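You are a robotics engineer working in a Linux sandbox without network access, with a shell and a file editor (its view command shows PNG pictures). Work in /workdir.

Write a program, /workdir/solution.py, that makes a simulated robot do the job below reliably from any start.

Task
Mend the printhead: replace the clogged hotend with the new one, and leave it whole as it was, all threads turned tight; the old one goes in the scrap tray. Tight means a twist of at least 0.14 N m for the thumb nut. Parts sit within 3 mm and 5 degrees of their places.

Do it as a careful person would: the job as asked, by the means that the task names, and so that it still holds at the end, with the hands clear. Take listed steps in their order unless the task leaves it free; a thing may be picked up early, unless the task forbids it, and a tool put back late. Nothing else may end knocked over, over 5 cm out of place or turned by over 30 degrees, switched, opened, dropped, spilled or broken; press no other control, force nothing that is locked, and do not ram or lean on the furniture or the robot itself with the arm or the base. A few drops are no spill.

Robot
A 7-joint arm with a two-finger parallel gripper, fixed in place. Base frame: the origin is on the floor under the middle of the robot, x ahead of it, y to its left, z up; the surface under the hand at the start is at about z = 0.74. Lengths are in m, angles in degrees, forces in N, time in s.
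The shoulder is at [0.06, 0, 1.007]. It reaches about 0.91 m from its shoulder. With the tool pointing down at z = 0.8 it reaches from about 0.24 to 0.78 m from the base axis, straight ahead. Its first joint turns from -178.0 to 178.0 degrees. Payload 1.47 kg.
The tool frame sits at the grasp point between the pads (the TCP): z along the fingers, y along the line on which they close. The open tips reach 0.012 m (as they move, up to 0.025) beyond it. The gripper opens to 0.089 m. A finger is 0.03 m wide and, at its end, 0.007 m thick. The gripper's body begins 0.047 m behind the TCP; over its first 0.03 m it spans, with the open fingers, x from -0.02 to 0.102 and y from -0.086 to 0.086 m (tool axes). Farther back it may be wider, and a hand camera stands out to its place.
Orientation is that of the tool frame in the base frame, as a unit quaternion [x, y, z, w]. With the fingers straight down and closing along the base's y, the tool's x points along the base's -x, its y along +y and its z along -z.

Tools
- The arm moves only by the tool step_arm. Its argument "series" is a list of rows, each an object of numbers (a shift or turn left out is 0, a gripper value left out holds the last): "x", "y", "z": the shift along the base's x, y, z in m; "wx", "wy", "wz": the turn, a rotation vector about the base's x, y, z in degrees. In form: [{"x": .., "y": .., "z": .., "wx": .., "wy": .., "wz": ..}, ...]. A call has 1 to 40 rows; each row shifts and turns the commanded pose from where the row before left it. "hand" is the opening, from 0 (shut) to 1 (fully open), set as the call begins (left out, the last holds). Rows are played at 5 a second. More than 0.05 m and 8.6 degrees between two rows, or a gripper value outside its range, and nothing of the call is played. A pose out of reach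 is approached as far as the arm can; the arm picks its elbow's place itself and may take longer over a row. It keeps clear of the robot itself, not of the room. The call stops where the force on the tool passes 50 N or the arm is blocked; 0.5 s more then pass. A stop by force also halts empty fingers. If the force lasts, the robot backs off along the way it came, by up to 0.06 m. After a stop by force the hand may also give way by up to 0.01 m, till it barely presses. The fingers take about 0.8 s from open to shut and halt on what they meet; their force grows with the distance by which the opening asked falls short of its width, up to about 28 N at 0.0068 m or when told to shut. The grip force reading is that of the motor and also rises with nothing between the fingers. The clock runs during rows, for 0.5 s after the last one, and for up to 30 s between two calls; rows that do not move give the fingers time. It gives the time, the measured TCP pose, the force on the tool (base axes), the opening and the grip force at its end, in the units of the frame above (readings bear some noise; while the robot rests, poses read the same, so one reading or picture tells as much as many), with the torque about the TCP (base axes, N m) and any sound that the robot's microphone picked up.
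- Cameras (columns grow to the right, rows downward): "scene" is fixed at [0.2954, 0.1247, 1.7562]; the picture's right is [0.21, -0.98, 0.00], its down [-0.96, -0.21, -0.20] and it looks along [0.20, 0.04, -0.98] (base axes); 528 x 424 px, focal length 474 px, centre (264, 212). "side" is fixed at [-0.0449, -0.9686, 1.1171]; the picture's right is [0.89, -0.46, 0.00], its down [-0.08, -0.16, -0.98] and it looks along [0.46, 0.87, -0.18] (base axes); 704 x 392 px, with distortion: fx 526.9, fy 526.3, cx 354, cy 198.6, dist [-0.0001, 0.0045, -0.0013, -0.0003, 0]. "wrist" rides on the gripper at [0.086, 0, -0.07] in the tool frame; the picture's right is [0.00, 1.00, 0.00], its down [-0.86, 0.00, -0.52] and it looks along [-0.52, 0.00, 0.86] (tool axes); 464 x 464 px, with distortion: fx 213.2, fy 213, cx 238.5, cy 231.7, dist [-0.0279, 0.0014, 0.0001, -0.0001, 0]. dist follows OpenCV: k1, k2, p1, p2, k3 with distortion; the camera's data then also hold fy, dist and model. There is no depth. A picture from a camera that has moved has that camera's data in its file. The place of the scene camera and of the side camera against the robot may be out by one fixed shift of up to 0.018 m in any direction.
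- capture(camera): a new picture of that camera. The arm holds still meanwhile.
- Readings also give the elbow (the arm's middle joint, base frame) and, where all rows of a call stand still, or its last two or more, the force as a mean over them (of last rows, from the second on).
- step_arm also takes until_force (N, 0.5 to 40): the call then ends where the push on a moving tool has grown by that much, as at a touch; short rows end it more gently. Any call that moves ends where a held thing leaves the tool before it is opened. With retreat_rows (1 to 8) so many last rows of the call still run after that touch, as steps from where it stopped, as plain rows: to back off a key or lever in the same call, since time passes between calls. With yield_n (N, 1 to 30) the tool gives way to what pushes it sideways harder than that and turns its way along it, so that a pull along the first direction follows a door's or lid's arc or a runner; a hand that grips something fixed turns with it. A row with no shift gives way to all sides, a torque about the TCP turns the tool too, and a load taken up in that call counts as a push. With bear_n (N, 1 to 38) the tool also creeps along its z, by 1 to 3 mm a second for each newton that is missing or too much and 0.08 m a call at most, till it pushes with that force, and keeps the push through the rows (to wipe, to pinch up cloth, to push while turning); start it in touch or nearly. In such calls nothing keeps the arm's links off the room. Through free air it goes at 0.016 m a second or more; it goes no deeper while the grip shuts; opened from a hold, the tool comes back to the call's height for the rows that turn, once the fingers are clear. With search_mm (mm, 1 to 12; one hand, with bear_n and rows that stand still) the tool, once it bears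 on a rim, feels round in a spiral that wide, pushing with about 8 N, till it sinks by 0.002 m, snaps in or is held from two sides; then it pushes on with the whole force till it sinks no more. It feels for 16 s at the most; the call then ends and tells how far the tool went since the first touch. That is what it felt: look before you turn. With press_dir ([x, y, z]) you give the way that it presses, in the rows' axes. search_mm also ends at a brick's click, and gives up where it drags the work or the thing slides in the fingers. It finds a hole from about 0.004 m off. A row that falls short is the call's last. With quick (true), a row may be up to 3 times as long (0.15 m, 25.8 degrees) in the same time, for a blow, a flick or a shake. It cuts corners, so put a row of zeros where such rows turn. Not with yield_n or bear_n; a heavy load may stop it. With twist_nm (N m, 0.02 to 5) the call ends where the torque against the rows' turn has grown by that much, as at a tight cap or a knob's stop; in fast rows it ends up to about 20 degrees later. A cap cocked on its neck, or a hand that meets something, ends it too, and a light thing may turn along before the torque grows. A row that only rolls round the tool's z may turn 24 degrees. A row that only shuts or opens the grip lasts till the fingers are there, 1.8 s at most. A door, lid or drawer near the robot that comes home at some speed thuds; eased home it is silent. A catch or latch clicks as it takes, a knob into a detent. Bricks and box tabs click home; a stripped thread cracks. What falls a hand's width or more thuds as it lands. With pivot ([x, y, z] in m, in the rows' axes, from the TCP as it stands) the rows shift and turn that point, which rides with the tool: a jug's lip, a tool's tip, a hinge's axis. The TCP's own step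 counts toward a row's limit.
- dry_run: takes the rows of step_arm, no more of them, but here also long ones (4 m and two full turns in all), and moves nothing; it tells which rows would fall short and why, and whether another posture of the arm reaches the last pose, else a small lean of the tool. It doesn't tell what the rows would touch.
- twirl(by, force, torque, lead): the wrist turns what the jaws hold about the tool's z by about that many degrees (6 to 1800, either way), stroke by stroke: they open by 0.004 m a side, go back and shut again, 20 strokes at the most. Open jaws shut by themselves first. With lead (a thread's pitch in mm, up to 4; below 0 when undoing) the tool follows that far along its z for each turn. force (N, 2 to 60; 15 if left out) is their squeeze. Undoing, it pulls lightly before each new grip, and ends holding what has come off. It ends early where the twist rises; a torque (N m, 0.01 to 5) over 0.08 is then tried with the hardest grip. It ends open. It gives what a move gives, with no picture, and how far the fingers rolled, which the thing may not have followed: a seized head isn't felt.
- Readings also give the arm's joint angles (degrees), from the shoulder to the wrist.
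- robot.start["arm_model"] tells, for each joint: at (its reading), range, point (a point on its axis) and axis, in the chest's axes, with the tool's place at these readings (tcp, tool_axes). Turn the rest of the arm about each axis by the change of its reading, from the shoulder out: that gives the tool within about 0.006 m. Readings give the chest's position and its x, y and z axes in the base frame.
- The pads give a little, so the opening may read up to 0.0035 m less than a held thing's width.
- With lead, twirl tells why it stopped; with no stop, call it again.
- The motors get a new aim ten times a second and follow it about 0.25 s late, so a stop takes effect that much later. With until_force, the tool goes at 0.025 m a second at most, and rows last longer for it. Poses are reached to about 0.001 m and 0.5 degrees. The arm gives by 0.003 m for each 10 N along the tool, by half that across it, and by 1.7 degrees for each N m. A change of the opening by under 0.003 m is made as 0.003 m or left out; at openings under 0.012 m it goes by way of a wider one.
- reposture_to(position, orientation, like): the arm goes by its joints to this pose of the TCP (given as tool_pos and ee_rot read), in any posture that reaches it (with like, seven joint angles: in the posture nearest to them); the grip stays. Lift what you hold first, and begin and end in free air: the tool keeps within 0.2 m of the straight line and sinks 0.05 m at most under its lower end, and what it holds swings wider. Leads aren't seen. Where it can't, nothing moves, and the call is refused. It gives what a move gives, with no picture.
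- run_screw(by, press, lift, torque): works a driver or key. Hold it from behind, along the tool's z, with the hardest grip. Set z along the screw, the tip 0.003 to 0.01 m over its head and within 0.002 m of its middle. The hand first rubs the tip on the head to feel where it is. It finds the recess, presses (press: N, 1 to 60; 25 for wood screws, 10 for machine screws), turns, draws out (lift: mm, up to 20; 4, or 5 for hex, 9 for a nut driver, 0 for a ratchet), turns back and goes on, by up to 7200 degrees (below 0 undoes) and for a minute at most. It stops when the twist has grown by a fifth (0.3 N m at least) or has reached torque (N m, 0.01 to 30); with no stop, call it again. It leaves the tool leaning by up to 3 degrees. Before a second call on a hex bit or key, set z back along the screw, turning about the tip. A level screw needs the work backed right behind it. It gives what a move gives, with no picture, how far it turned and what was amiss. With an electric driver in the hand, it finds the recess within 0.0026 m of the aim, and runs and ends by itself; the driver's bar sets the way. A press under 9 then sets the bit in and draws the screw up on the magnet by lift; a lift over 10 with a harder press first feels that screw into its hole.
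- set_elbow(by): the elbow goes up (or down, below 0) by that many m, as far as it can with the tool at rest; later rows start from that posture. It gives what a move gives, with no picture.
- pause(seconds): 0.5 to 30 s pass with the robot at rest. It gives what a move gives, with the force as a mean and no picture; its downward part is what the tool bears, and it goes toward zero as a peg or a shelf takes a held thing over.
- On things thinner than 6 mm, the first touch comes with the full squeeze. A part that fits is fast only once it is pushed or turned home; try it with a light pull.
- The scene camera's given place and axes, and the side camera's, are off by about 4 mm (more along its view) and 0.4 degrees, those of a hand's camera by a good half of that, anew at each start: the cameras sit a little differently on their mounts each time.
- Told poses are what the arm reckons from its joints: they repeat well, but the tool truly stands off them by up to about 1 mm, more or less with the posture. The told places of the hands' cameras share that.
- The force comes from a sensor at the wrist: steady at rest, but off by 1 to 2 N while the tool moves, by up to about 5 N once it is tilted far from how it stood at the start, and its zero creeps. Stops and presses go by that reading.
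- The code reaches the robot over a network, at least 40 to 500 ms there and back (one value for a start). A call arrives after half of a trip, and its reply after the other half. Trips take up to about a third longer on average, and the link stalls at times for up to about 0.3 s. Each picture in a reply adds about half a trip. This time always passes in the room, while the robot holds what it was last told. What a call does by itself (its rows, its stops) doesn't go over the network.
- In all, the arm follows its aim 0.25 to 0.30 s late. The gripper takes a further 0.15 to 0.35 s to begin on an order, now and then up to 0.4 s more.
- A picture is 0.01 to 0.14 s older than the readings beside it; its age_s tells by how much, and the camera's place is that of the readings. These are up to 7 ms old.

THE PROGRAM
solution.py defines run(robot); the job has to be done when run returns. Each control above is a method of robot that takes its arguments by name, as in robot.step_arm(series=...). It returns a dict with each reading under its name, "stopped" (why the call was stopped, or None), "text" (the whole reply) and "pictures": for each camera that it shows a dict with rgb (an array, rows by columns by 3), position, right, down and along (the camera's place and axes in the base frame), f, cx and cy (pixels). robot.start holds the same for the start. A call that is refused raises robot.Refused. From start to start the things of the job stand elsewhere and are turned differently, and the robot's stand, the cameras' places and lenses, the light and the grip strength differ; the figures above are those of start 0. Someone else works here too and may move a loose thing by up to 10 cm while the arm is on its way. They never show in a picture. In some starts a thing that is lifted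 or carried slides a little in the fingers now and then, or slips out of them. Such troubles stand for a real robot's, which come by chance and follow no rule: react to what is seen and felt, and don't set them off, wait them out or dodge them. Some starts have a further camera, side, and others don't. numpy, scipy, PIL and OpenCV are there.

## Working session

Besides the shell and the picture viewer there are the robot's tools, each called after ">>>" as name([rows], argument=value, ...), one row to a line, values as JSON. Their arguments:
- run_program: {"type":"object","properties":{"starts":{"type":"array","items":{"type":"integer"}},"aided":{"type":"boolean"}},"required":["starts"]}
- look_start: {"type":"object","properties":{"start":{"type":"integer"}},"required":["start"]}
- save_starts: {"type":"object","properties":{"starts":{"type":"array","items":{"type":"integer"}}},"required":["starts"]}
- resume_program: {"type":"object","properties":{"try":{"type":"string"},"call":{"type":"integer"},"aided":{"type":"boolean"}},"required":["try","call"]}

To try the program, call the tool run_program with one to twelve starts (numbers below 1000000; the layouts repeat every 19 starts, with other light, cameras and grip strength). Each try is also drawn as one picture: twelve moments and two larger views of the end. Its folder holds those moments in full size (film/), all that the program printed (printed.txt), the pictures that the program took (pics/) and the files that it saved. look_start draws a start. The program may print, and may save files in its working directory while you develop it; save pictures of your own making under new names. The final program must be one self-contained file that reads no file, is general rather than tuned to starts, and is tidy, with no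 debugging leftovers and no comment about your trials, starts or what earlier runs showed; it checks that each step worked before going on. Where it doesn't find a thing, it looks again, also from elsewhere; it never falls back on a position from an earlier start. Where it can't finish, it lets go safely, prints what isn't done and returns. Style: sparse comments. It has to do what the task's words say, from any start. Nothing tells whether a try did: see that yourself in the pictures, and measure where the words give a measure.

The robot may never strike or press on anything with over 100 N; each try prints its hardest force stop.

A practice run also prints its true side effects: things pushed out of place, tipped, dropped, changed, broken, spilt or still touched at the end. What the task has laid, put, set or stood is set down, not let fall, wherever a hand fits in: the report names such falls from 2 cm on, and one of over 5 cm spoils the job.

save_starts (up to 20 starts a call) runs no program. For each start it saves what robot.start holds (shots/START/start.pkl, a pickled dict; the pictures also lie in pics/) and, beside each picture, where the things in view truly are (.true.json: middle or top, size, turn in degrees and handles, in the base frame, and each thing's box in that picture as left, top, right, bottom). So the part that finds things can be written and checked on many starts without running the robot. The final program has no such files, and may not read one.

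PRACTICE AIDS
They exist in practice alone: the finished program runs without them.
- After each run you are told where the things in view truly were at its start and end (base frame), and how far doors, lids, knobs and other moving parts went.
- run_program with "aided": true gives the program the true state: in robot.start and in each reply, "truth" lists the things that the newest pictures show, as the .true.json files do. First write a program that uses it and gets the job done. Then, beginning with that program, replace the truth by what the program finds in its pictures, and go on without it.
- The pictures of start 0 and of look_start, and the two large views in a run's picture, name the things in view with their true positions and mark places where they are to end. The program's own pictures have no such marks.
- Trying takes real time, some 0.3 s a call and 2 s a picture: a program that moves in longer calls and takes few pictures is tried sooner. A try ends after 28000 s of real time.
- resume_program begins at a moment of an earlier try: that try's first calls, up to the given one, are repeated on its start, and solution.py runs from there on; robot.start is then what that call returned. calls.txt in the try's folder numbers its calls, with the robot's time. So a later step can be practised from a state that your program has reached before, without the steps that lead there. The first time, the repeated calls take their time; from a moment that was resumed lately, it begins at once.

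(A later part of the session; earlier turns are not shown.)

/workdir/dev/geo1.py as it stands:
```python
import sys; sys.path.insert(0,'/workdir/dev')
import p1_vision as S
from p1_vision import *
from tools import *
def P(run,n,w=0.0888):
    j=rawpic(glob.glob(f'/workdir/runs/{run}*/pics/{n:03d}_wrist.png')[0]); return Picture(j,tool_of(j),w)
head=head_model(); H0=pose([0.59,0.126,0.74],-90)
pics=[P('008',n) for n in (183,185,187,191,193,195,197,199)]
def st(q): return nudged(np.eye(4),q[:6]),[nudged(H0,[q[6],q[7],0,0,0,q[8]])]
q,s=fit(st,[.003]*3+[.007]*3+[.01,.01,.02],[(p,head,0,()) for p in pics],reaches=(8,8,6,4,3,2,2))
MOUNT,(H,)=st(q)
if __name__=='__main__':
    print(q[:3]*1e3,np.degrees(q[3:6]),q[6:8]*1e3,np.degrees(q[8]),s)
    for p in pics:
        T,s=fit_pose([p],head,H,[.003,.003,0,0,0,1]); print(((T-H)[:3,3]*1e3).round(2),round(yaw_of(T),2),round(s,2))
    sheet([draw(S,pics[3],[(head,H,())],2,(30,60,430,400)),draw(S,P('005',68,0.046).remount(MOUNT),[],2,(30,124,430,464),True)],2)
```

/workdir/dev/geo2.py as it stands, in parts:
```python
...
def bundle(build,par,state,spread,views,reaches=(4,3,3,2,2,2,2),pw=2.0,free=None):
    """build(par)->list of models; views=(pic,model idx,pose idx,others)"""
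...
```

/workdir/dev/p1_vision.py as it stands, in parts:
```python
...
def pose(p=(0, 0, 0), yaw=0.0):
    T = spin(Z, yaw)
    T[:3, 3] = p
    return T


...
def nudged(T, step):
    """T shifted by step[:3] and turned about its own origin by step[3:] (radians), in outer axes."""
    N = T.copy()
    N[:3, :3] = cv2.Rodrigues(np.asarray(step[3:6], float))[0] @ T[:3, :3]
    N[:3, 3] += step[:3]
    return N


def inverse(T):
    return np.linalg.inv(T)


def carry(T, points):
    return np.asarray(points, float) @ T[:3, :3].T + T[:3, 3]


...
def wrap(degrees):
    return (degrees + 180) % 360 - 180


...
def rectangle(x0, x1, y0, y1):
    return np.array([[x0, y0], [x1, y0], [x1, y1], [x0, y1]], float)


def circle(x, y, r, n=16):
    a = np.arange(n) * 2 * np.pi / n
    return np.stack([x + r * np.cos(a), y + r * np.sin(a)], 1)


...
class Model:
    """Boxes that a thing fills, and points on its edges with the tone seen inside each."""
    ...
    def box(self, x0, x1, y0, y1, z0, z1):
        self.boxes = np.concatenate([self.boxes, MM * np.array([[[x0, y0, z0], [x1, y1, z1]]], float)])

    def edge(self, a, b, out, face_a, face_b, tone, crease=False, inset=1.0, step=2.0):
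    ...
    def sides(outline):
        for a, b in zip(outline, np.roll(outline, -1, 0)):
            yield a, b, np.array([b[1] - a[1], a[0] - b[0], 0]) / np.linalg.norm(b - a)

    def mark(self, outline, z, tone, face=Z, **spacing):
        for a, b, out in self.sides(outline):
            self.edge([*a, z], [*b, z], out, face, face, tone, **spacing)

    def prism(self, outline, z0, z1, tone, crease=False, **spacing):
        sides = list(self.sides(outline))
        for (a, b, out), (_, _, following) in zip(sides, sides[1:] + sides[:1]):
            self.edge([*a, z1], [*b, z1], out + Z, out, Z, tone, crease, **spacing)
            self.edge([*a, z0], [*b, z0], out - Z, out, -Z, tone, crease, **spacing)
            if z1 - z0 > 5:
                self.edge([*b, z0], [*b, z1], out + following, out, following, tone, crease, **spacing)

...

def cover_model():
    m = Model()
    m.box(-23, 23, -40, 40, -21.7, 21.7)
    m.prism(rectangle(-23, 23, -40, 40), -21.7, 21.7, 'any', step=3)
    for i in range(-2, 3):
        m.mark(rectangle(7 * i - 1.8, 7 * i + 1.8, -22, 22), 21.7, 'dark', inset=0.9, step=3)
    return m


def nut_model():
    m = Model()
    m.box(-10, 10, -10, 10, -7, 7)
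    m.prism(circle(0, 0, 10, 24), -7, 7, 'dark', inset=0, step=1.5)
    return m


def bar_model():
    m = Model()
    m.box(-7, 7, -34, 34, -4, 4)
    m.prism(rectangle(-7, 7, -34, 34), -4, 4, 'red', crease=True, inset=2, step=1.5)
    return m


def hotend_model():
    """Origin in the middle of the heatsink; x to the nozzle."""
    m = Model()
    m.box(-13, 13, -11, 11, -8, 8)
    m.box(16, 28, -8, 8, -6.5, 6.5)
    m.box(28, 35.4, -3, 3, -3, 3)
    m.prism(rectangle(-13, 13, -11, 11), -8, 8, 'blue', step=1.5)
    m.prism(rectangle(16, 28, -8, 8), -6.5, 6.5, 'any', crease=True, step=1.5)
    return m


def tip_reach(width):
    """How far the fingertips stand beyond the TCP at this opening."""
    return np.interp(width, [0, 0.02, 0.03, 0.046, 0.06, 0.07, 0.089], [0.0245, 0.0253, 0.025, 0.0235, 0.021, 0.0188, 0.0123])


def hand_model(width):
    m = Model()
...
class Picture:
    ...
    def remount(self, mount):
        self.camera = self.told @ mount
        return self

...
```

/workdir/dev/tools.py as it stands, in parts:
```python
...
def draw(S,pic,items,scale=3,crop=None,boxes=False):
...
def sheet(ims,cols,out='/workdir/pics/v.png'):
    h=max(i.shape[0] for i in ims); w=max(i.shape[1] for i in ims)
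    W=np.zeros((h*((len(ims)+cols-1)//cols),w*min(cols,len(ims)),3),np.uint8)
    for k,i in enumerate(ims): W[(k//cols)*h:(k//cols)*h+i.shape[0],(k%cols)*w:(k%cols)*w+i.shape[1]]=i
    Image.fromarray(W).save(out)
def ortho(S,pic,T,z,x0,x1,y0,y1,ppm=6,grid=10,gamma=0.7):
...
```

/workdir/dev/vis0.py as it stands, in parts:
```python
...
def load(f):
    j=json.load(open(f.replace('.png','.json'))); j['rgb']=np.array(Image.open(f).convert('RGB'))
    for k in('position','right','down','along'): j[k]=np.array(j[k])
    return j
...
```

View /workdir/pics/v.png

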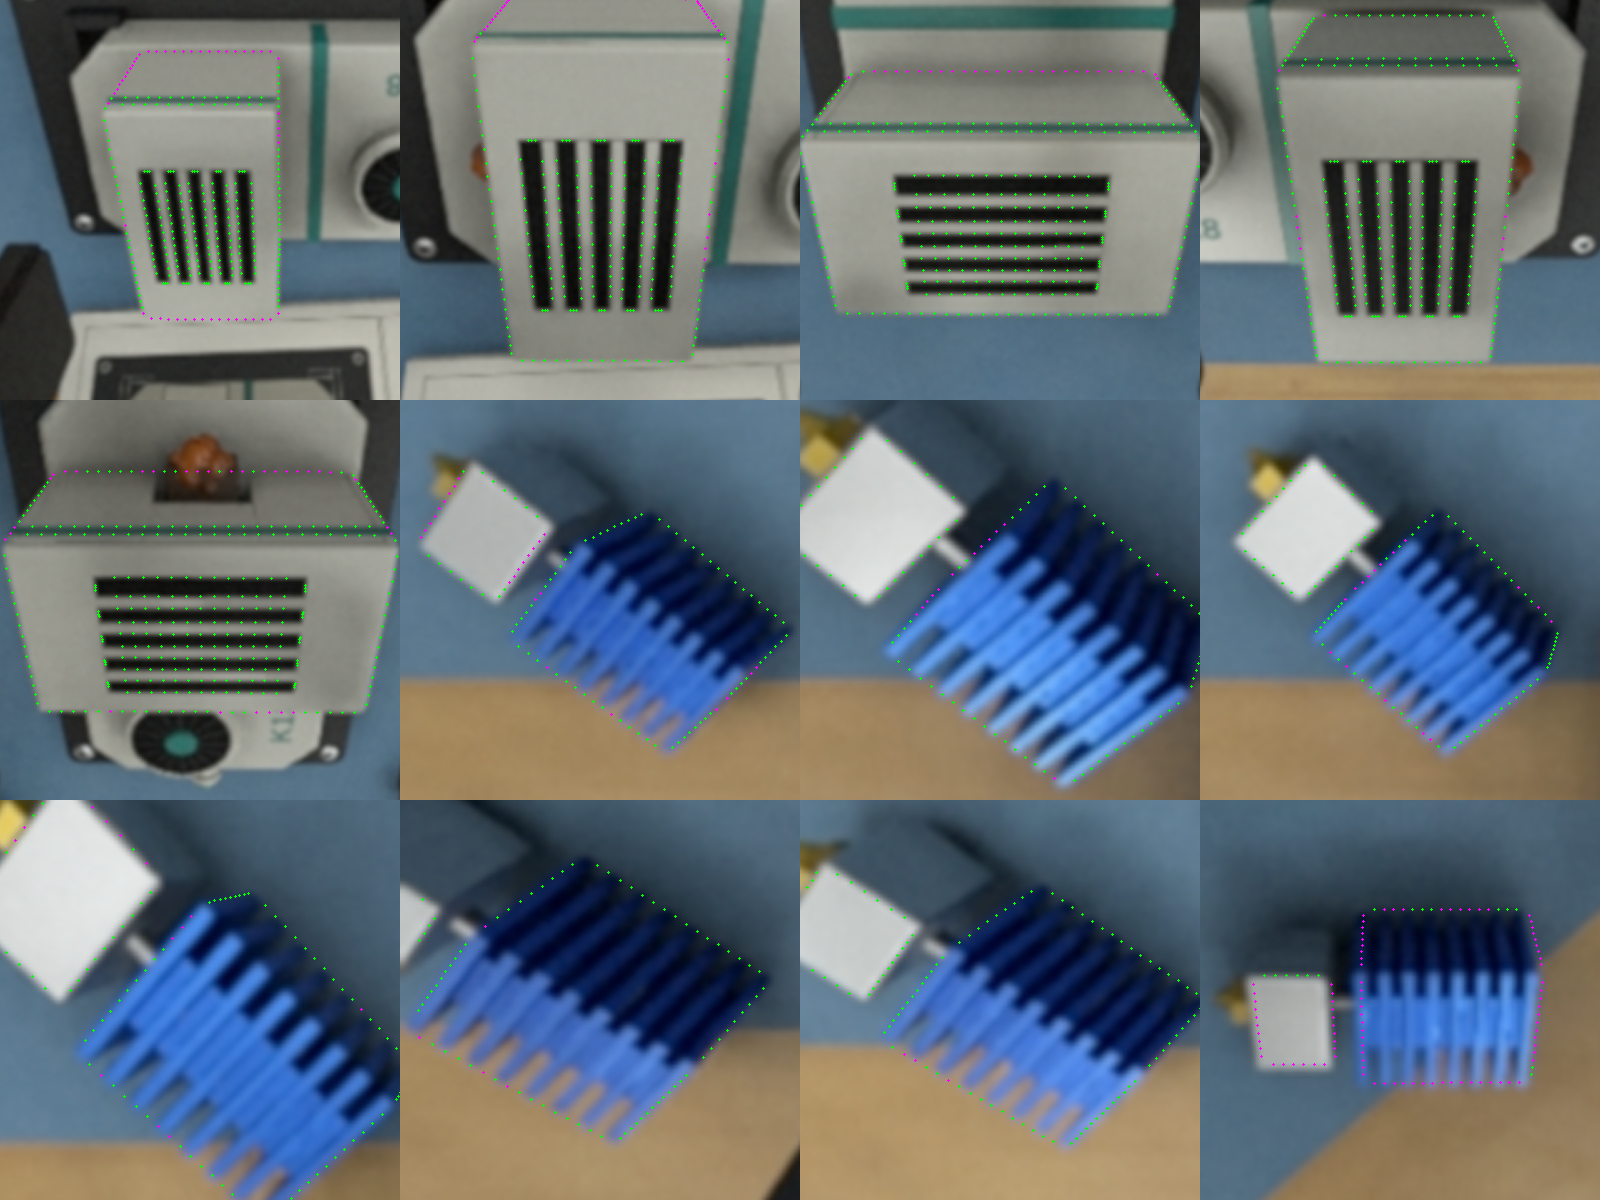

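```bash
cd /workdir; python3 - <<'E'
s=open('dev/p1_vision.py').read()
a=s.index('def cover_model'); b=s.index('def tip_reach')
s=s[:a]+'''def cover_model():
    m = Model()
    m.box(-23, 23, -40, 40, -21.7, 21.7)
    m.prism(rectangle(-22.8, 22.8, -39.8, 39.8), -21.7, 21.6, 'any', step=3)
    for s in (-1, 1):
        m.edge([15.8 * s, -20, 22.4], [15.8 * s, 20, 22.4], s * X, Z, Z, 'dark', step=3)
        for x in 6.65 * np.arange(-1.5, 2) + 1.3 * s:
            for z, cap in ((23.2, Z), (22.4, -Z)):
                m.edge([x, -20, z], [x, 20, z], s * X + cap, s * X, cap, 'light', step=3)
        for x in 6.65 * np.arange(-2, 3):
            m.edge([x - 1, 21.8 * s, 22.4], [x + 1, 21.8 * s, 22.4], s * Y, Z, Z, 'dark', inset=0, step=0.7)
    for a, b, out in m.sides(rectangle(-23.1, 23.1, -40.1, 40.1)):
        for z, way in ((13.5, -Z), (17.5, Z)):
            m.edge([*a, z], [*b, z], way, out, out, 'teal', inset=3, step=4)
    return m


def nut_model():
    m = Model()
    m.box(-10, 10, -10, 10, -7, 7)
    m.prism(circle(0, 0, 10, 24), -7, 7, 'dark', inset=0, step=1.5)
    return m


def bar_model():
    m = Model()
    m.box(-7, 7, -34, 34, -4, 4)
    m.prism(rectangle(-7, 7, -34, 34), -4, 4, 'red', crease=True, inset=3, step=1.5)
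    for y in (-26, 26):
        m.mark(circle(0, y, 3.4, 12), 4, 'dark', inset=0)
    return m


def hotend_model():
    """Origin in the middle of the heatsink; x to the nozzle."""
    m = Model()
    m.box(-13, 13, -11, 11, -8, 8)
    m.box(17, 29, -9, 9, -8, 6.5)
    m.box(29, 35.4, -3, 3, -3, 3)
    m.prism(rectangle(-12.9, 12.9, -10.8, 10.8), -7.8, 8.2, 'blue', step=1.5)
    m.mark(rectangle(17.1, 28.7, -8.8, 8.8), 6.5, 'any', step=1.5)
    return m


'''+s[b:]
open('dev/p1_vision.py','w').write(s)
E
cat > dev/t.py <<'E'
from geo1 import *
import pickle
ims=[]
for n in range(19):
    th={}
    for f in glob.glob(f'/workdir/shots/{n}/pics/*.true.json'):
        for t in json.load(open(f))['things']:
            if 'centre' in t: th[t['name']]=t
    st=pickle.load(open(f'/workdir/shots/{n}/start.pkl','rb'))
    c=th.get('head cover')
    if not c: print(n,'no cover',{k:(t['centre'],t['yaw']) for k,t in th.items()}); continue
    Hh=pose(c['centre'][:2]+[0.74],c['yaw']); s=f"{n} {c['centre'][:2]} {c['yaw']:.0f} tool {np.round(st['tool_pos'],2)} "
    for k,t in th.items():
        if k in('head cover','clogged hotend'): continue
        p=carry(inverse(Hh),t['centre'])*1000; s+=f"| {k.split()[-1]} {p[0]:.0f},{p[1]:.0f} {wrap(t['yaw']-c['yaw']):.0f} "+(f"{t['size']}" if k=='leaflet' else '')
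    print(s)
for n in range(20):
    if n<19: ims.append(cv2.resize(np.array(Image.open(glob.glob(f'/workdir/shots/{n}/pics/*scene.png')[0]).convert('RGB')),(350,280),interpolation=cv2.INTER_AREA))
sheet(ims,5)
E
cd dev; python3 t.py
```

```text
0 [0.59, 0.126] -90 tool [0.46 0.06 1.02] | hotend -134,-109 130 | tray 276,30 0 | leaflet -129,199 3 [0.42, 0.193, 0.265]| pad -264,-10 0 
1 [0.59, 0.026] -90 tool [0.38 0.33 1.02] | hotend -247,41 174 | pad -264,-10 0 
2 [0.64, -0.024] -90 tool [0.43 0.32 1.01] | hotend -129,122 -137 | pad -264,-10 0 
3 [0.64, 0.176] -90 tool [ 0.36 -0.07  1.11] | hotend -185,1 -94 
4 [0.69, 0.176] -90 tool [0.27 0.36 1.11] | hotend -33,63 25 
5 [0.64, 0.076] -90 tool [ 0.42 -0.01  1.09] | hotend -169,74 125 
6 [0.59, 0.176] -90 tool [ 0.37 -0.2   1.08] | hotend 3,60 15 | tray 276,30 0 
7 [0.59, 0.226] -90 tool [0.46 0.07 1.  ] | hotend -129,-95 -71 | tray 276,30 0 | leaflet 103,234 -6 [0.42, 0.193, 0.265]
8 [0.64, 0.126] -90 tool [0.27 0.29 1.05] | hotend -341,-68 121 
9 [0.59, 0.076] -90 tool [0.45 0.27 1.1 ] | hotend -199,-5 -42 | pad -242,-16 -7 
10 [0.59, 0.126] -90 tool [0.46 0.05 1.03] | hotend 99,112 156 | tray 276,30 0 
11 [0.59, 0.076] -90 tool [0.3  0.28 1.04] | hotend -108,-57 -31 | pad -264,-10 0 
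12 [0.64, 0.126] -90 tool [0.31 0.32 1.02] | hotend -176,-63 165 | pad -264,-10 0 
13 [0.64, 0.226] -90 tool [0.47 0.25 1.02] | hotend -166,33 -57 | pad -264,-10 0 
14 [0.64, 0.026] -90 tool [0.43 0.31 1.03] | hotend -165,90 25 | pad -264,-10 0 
15 [0.363, 0.612] -45 tool [0.27 0.43 1.03] | hotend -182,-76 -24 | tray 276,30 0 
16 [0.59, 0.076] -90 tool [0.45 0.12 1.02] | hotend -149,63 -120 | pad -264,-10 0 
17 [0.59, 0.226] -90 tool [0.39 0.07 1.06] | hotend -3,75 159 | tray 276,30 0 
18 [0.59, 0.026] -90 tool [ 0.41 -0.34  1.06] | hotend -100,-110 164 | tray 276,30 0 
```

View /workdir/pics/v.png

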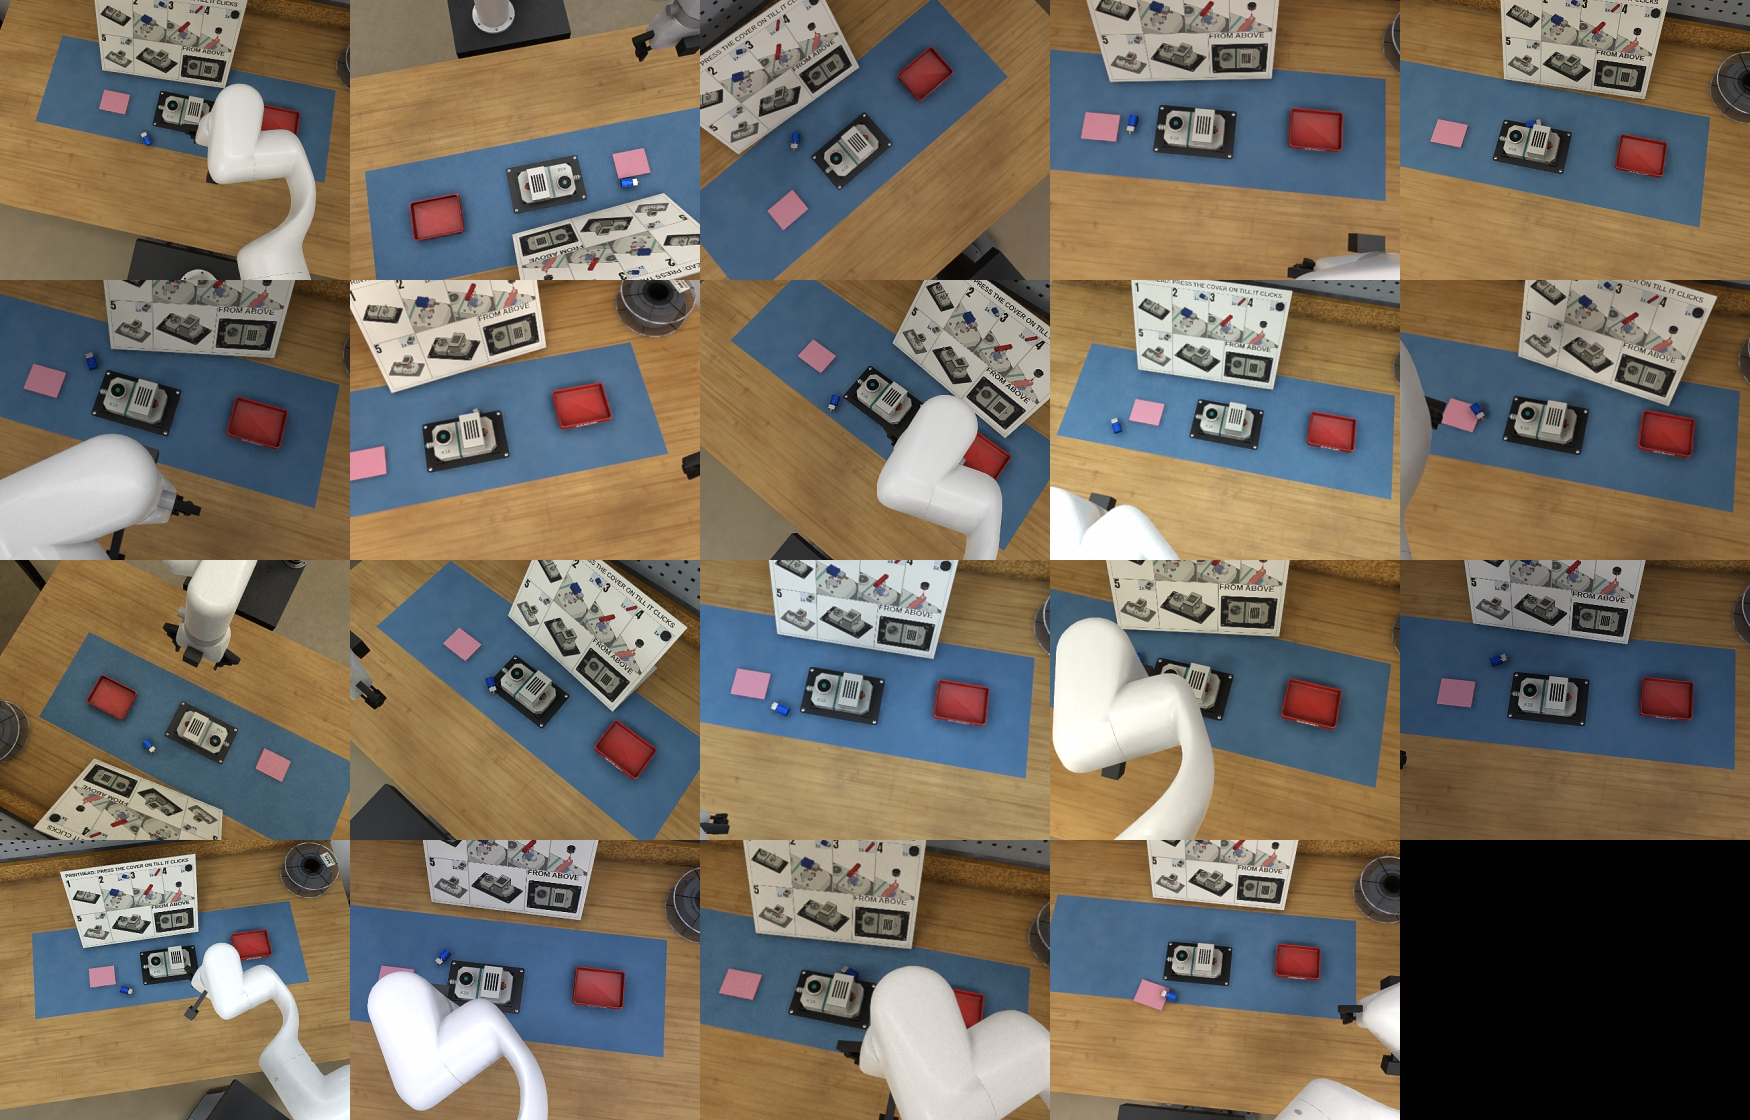

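```bash
cd /workdir; head -c 600 runs/008_start0/calls.txt; python3 - <<'E'
import pickle
s=pickle.load(open('/workdir/shots/0/start.pkl','rb'))
print([k for k in s]); 
import pprint; pprint.pprint(s['arm_model'],width=200)
print({k:v for k,v in s['pictures']['wrist'].items() if k!='rgb'})
print({k:v for k,v in s['pictures']['scene'].items() if k!='rgb'})
for n in range(19):
    s=pickle.load(open(f'/workdir/shots/{n}/start.pkl','rb')); w=s['pictures']['wrist']; print(n,w['rgb'].shape,w['f'],list(s['pictures']),s['chest position'],s['chest axes'][0],s['ee_rot'],s['grip_width'])
E
cat > dev/t.py <<'E'
from geo1 import *
ims=[]
for n,w in ((56,.0888),(68,.046),(80,.02),(86,0)):
    p=P('005',n,w).remount(MOUNT)
    ims.append(ortho(S,p,p.tool@np.array([[0,0,1,0],[1,0,0,0],[0,1,0,0],[0,0,0,1.]]),14,-5,95,-62,30,5,5,0.45))
sheet(ims,2)
E
cd dev; python3 t.py
```

```text
1 4.3 s reposture_to
2 6.0 s step_arm
3 7.4 s step_arm
4 13.0 s step_arm
5 13.1 s capture
6 14.7 s step_arm
7 15.9 s step_arm
8 17.1 s step_arm
9 18.4 s step_arm
10 19.6 s step_arm
11 21.4 s step_arm
12 22.6 s step_arm
13 23.8 s step_arm
14 24.9 s step_arm
15 25.0 s capture
16 26.9 s step_arm
17 28.1 s step_arm
18 29.6 s step_arm
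19 29.8 s capture
20 31.0 s step_arm
21 32.5 s step_arm
22 34.3 s step_arm
23 34.4 s capture
24 35.3 s step_arm
25 35.4 s capture
26 36.5 s step_arm
27 36.6 s capture
28 39.7 s step_arm
29 39.8 s capture
30 40.8 s step_arm
31 40.9 s capture
32 43.8 s step_arm
33 44.0 ['stopped', 'text', 't', 'tool_pos', 'ee_rot', 'force', 'wrist_torque', 'grip_width', 'grip_force', 'joint angles', 'elbow', 'chest position', 'chest axes', 'pictures', 'arm_model']
{'at': [51.56, -18.68, -37.82, 123.08, -11.88, 72.25, -161.12],
 'axis': [[0.0, 0.0, 1.0], [-0.7832, 0.6218, 0.0], [-0.1991, -0.2508, 0.9473], [-0.2575, 0.9461, 0.1964], [0.9009, 0.3085, -0.3051], [-0.3239, 0.9461, 0.0004], [-0.0003, 0.0003, -1.0]],
 'point': [[0.06, 0.0, 0.0], [0.06, 0.0, 0.0], [0.0017, -0.0735, 0.2776], [0.0513, -0.0627, 0.2909], [0.3869, 0.0353, 0.2586], [0.3869, 0.0353, 0.2586], [0.4588, 0.06, 0.1615]],
 'range': [[-175.0, 175.0], [-116.0, 118.0], [-175.0, 175.0], [-3.0, 181.0], [-175.0, 175.0], [-95.0, 178.0], [-175.0, 175.0]],
 'slides': [False, False, False, False, False, False, False],
 'tcp': [0.4588, 0.06, 0.0117],
 'tool_axes': [[-1.0, -0.0002, 0.0003], [-0.0002, 1.0, 0.0003], [-0.0003, 0.0003, -1.0]]}
{'position': array([0.3731, 0.0608, 1.0885]), 'right': array([-0.e+00,  1.e+00,  4.e-04]), 'down': array([ 8.563e-01, -1.000e-04,  5.165e-01]), 'along': array([ 5.165e-01,  4.000e-04, -8.563e-01]), 'f': 213.2, 'cx': 238.5, 'cy': 231.7, 'fy': 213.0, 'dist': array([-0.0279,  0.0014,  0.0001, -0.0001,  0.    ]), 'model': 'radial', 'age_s': 0.105}
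{'position': array([0.2954, 0.1247, 1.7562]), 'right': array([ 0.2128, -0.9771,  0.    ]), 'down': array([-0.9566, -0.2083, -0.2038]), 'along': array([ 0.1992,  0.0434, -0.979 ]), 'f': 473.8, 'cx': 264.0, 'cy': 212.0, 'age_s': 0.108}
0 (464, 464, 3) 213.2 ['scene', 'wrist', 'side'] [-0.0002, -0.0, 1.007] [1.0, 0.0004, 0.0] [0.0, 1.0, 0.0, 0.0] 0.0888
1 (464, 464, 3) 213.2 ['scene', 'wrist', 'side'] [-0.0002, 0.0002, 1.0069] [1.0, 0.0004, 0.0] [-0.002, 1.0, -0.001, 0.0] 0.0888
2 (464, 464, 3) 213.2 ['scene', 'wrist', 'side'] [0.0, -0.0002, 1.0069] [1.0, 0.0, 0.0] [0.0, 1.0, -0.001, 0.0] 0.0887
3 (464, 464, 3) 213.2 ['scene', 'wrist', 'side'] [0.0001, 0.0, 1.0069] [1.0, 0.0004, 0.0] [-0.001, 1.0, 0.0, 0.0] 0.0887
4 (464, 464, 3) 213.2 ['scene', 'wrist', 'side'] [-0.0, 0.0001, 1.007] [1.0, 0.0004, 0.0] [0.0, 1.0, 0.001, 0.0] 0.0888
5 (464, 464, 3) 213.2 ['scene', 'wrist', 'side'] [-0.0001, 0.0, 1.0071] [1.0, 0.0004, 0.0] [0.0, 1.0, 0.0, 0.0] 0.0888
6 (464, 464, 3) 213.2 ['scene', 'wrist', 'side'] [-0.0002, -0.0002, 1.0069] [1.0, 0.0004, 0.0] [-0.001, 1.0, -0.001, 0.0] 0.0888
7 (464, 464, 3) 213.2 ['scene', 'wrist', 'side'] [-0.0, -0.0001, 1.0072] [1.0, 0.0004, 0.0] [0.0, 1.0, 0.0, 0.0] 0.0889
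8 (464, 464, 3) 213.2 ['scene', 'wrist', 'side'] [0.0, 0.0002, 1.0069] [1.0, 0.0004, 0.0] [0.001, 1.0, 0.0, -0.001] 0.0888
9 (464, 464, 3) 213.2 ['scene', 'wrist', 'side'] [-0.0, -0.0002, 1.007] [1.0, 0.0004, 0.0] [0.0, 1.0, 0.002, -0.002] 0.0887
10 (464, 464, 3) 213.2 ['scene', 'wrist', 'side'] [-0.0, -0.0, 1.0069] [1.0, 0.0004, 0.0] [-0.001, 1.0, 0.001, 0.0] 0.0888
11 (464, 464, 3) 213.2 ['scene', 'wrist', 'side'] [-0.0, -0.0002, 1.0071] [1.0, 0.0004, 0.0] [-0.001, 1.0, 0.0, 0.001] 0.0888
12 (464, 464, 3) 213.2 ['scene', 'wrist', 'side'] [-0.0001, -0.0, 1.0071] [1.0, 0.0004, 0.0] [-0.001, 1.0, 0.0, 0.0] 0.0889
13 (464, 464, 3) 213.2 ['scene', 'wrist', 'side'] [0.0, -0.0, 1.007] [1.0, 0.0004, 0.0] [-0.001, 1.0, 0.0, 0.0] 0.0889
14 (464, 464, 3) 213.2 ['scene', 'wrist', 'side'] [-0.0, -0.0001, 1.0071] [1.0, 0.0, 0.0] [0.0, 1.0, 0.0, 0.0] 0.0887
15 (464, 464, 3) 213.2 ['scene', 'wrist', 'side'] [-0.0001, 0.0001, 1.0069] [1.0, 0.0, 0.0] [0.0, 1.0, 0.0, 0.0] 0.0888
16 (464, 464, 3) 213.2 ['scene', 'wrist', 'side'] [-0.0001, -0.0001, 1.0068] [1.0, 0.0004, 0.0] [0.0, 1.0, 0.0, 0.0] 0.0888
17 (464, 464, 3) 213.2 ['scene', 'wrist', 'side'] [0.0, -0.0, 1.0071] [1.0, 0.0004, 0.0] [0.0, 1.0, 0.0, 0.0] 0.0888
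18 (464, 464, 3) 213.2 ['scene', 'wrist', 'side'] [0.0, -0.0, 1.007] [1.0, 0.0004, 0.0] [0.001, 1.0, 0.001, 0.0] 0.0888
```

View /workdir/pics/v.png

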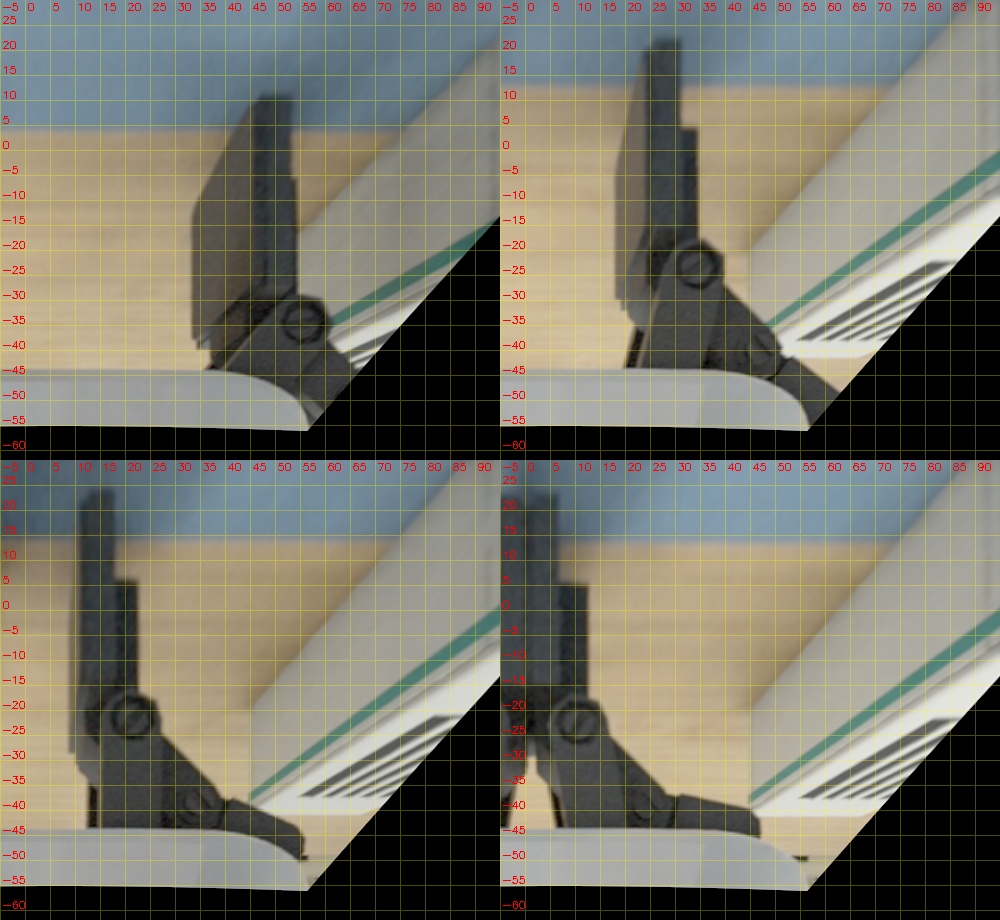

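```bash
cd /workdir; cat > dev/t.py <<'E'
from geo1 import *
from geo2 import bundle
def lug(p):
    m=Model()
    for sx in(-1,1):
        for sy in(-1,1):
            m.prism(rectangle(*sorted((sx*p['a0'],sx*p['a1'])),*sorted((sy*p['b0'],sy*p['b1']))),30.5,p['z'],'dark',step=.7,inset=.8)
            m.prism(rectangle(*sorted((sx*p['c0'],sx*p['c1'])),*sorted((sy*p['d0'],sy*p['d1']))),30.5,p['z'],'dark',step=.7,inset=.8)
    return [m]
def st(q): return MOUNT,[nudged(H,[q[0],q[1],0,0,0,0])]
q,p=bundle(lug,dict(a0=13.4,a1=16,b0=5.5,b1=10.5,c0=7.5,c1=12.5,d0=11.4,d1=14,z=35.6),st,[.0002,.0002],[(p,0,0,()) for p in pics]); print(q)
lm=lug(p)[0]
ims=[draw(S,p,[(lm,H,())],5,'auto') for p in pics[1:5]]
# side-plane rectification through the posts
V=H@np.array([[0,0,1,0],[1,0,0,0],[0,1,0,0],[0,0,0,1.]])
ims+=[ortho(S,p,V,0,-40,40,0,80,5,5) for p in (pics[0],pics[5])]
T=pose([0.62,-0.15,0.74],-90)
tp=P('008',180,0.06).remount(MOUNT)
ims+=[ortho(S,tp,T,22,-80,80,-80,80,2.5,10),ortho(S,tp,T,4,-80,80,-80,80,2.5,10)]
sheet(ims,4)
E
cd dev; python3 t.py | sed 's/np.float64//g'
```

```text
support 0.894 rms 0.225
{'a0': ((13.5), (0.03)), 'a1': ((16.19), (0.03)), 'b0': ((5.64), (0.04)), 'b1': ((10.32), (0.04)), 'c0': ((7.64), (0.03)), 'c1': ((13.32), (0.03)), 'd0': ((11.53), (0.02)), 'd1': ((15.28), (0.02)), 'z': ((35.37), (0.06))}
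[5.21923212e-05 7.53671221e-05]
```

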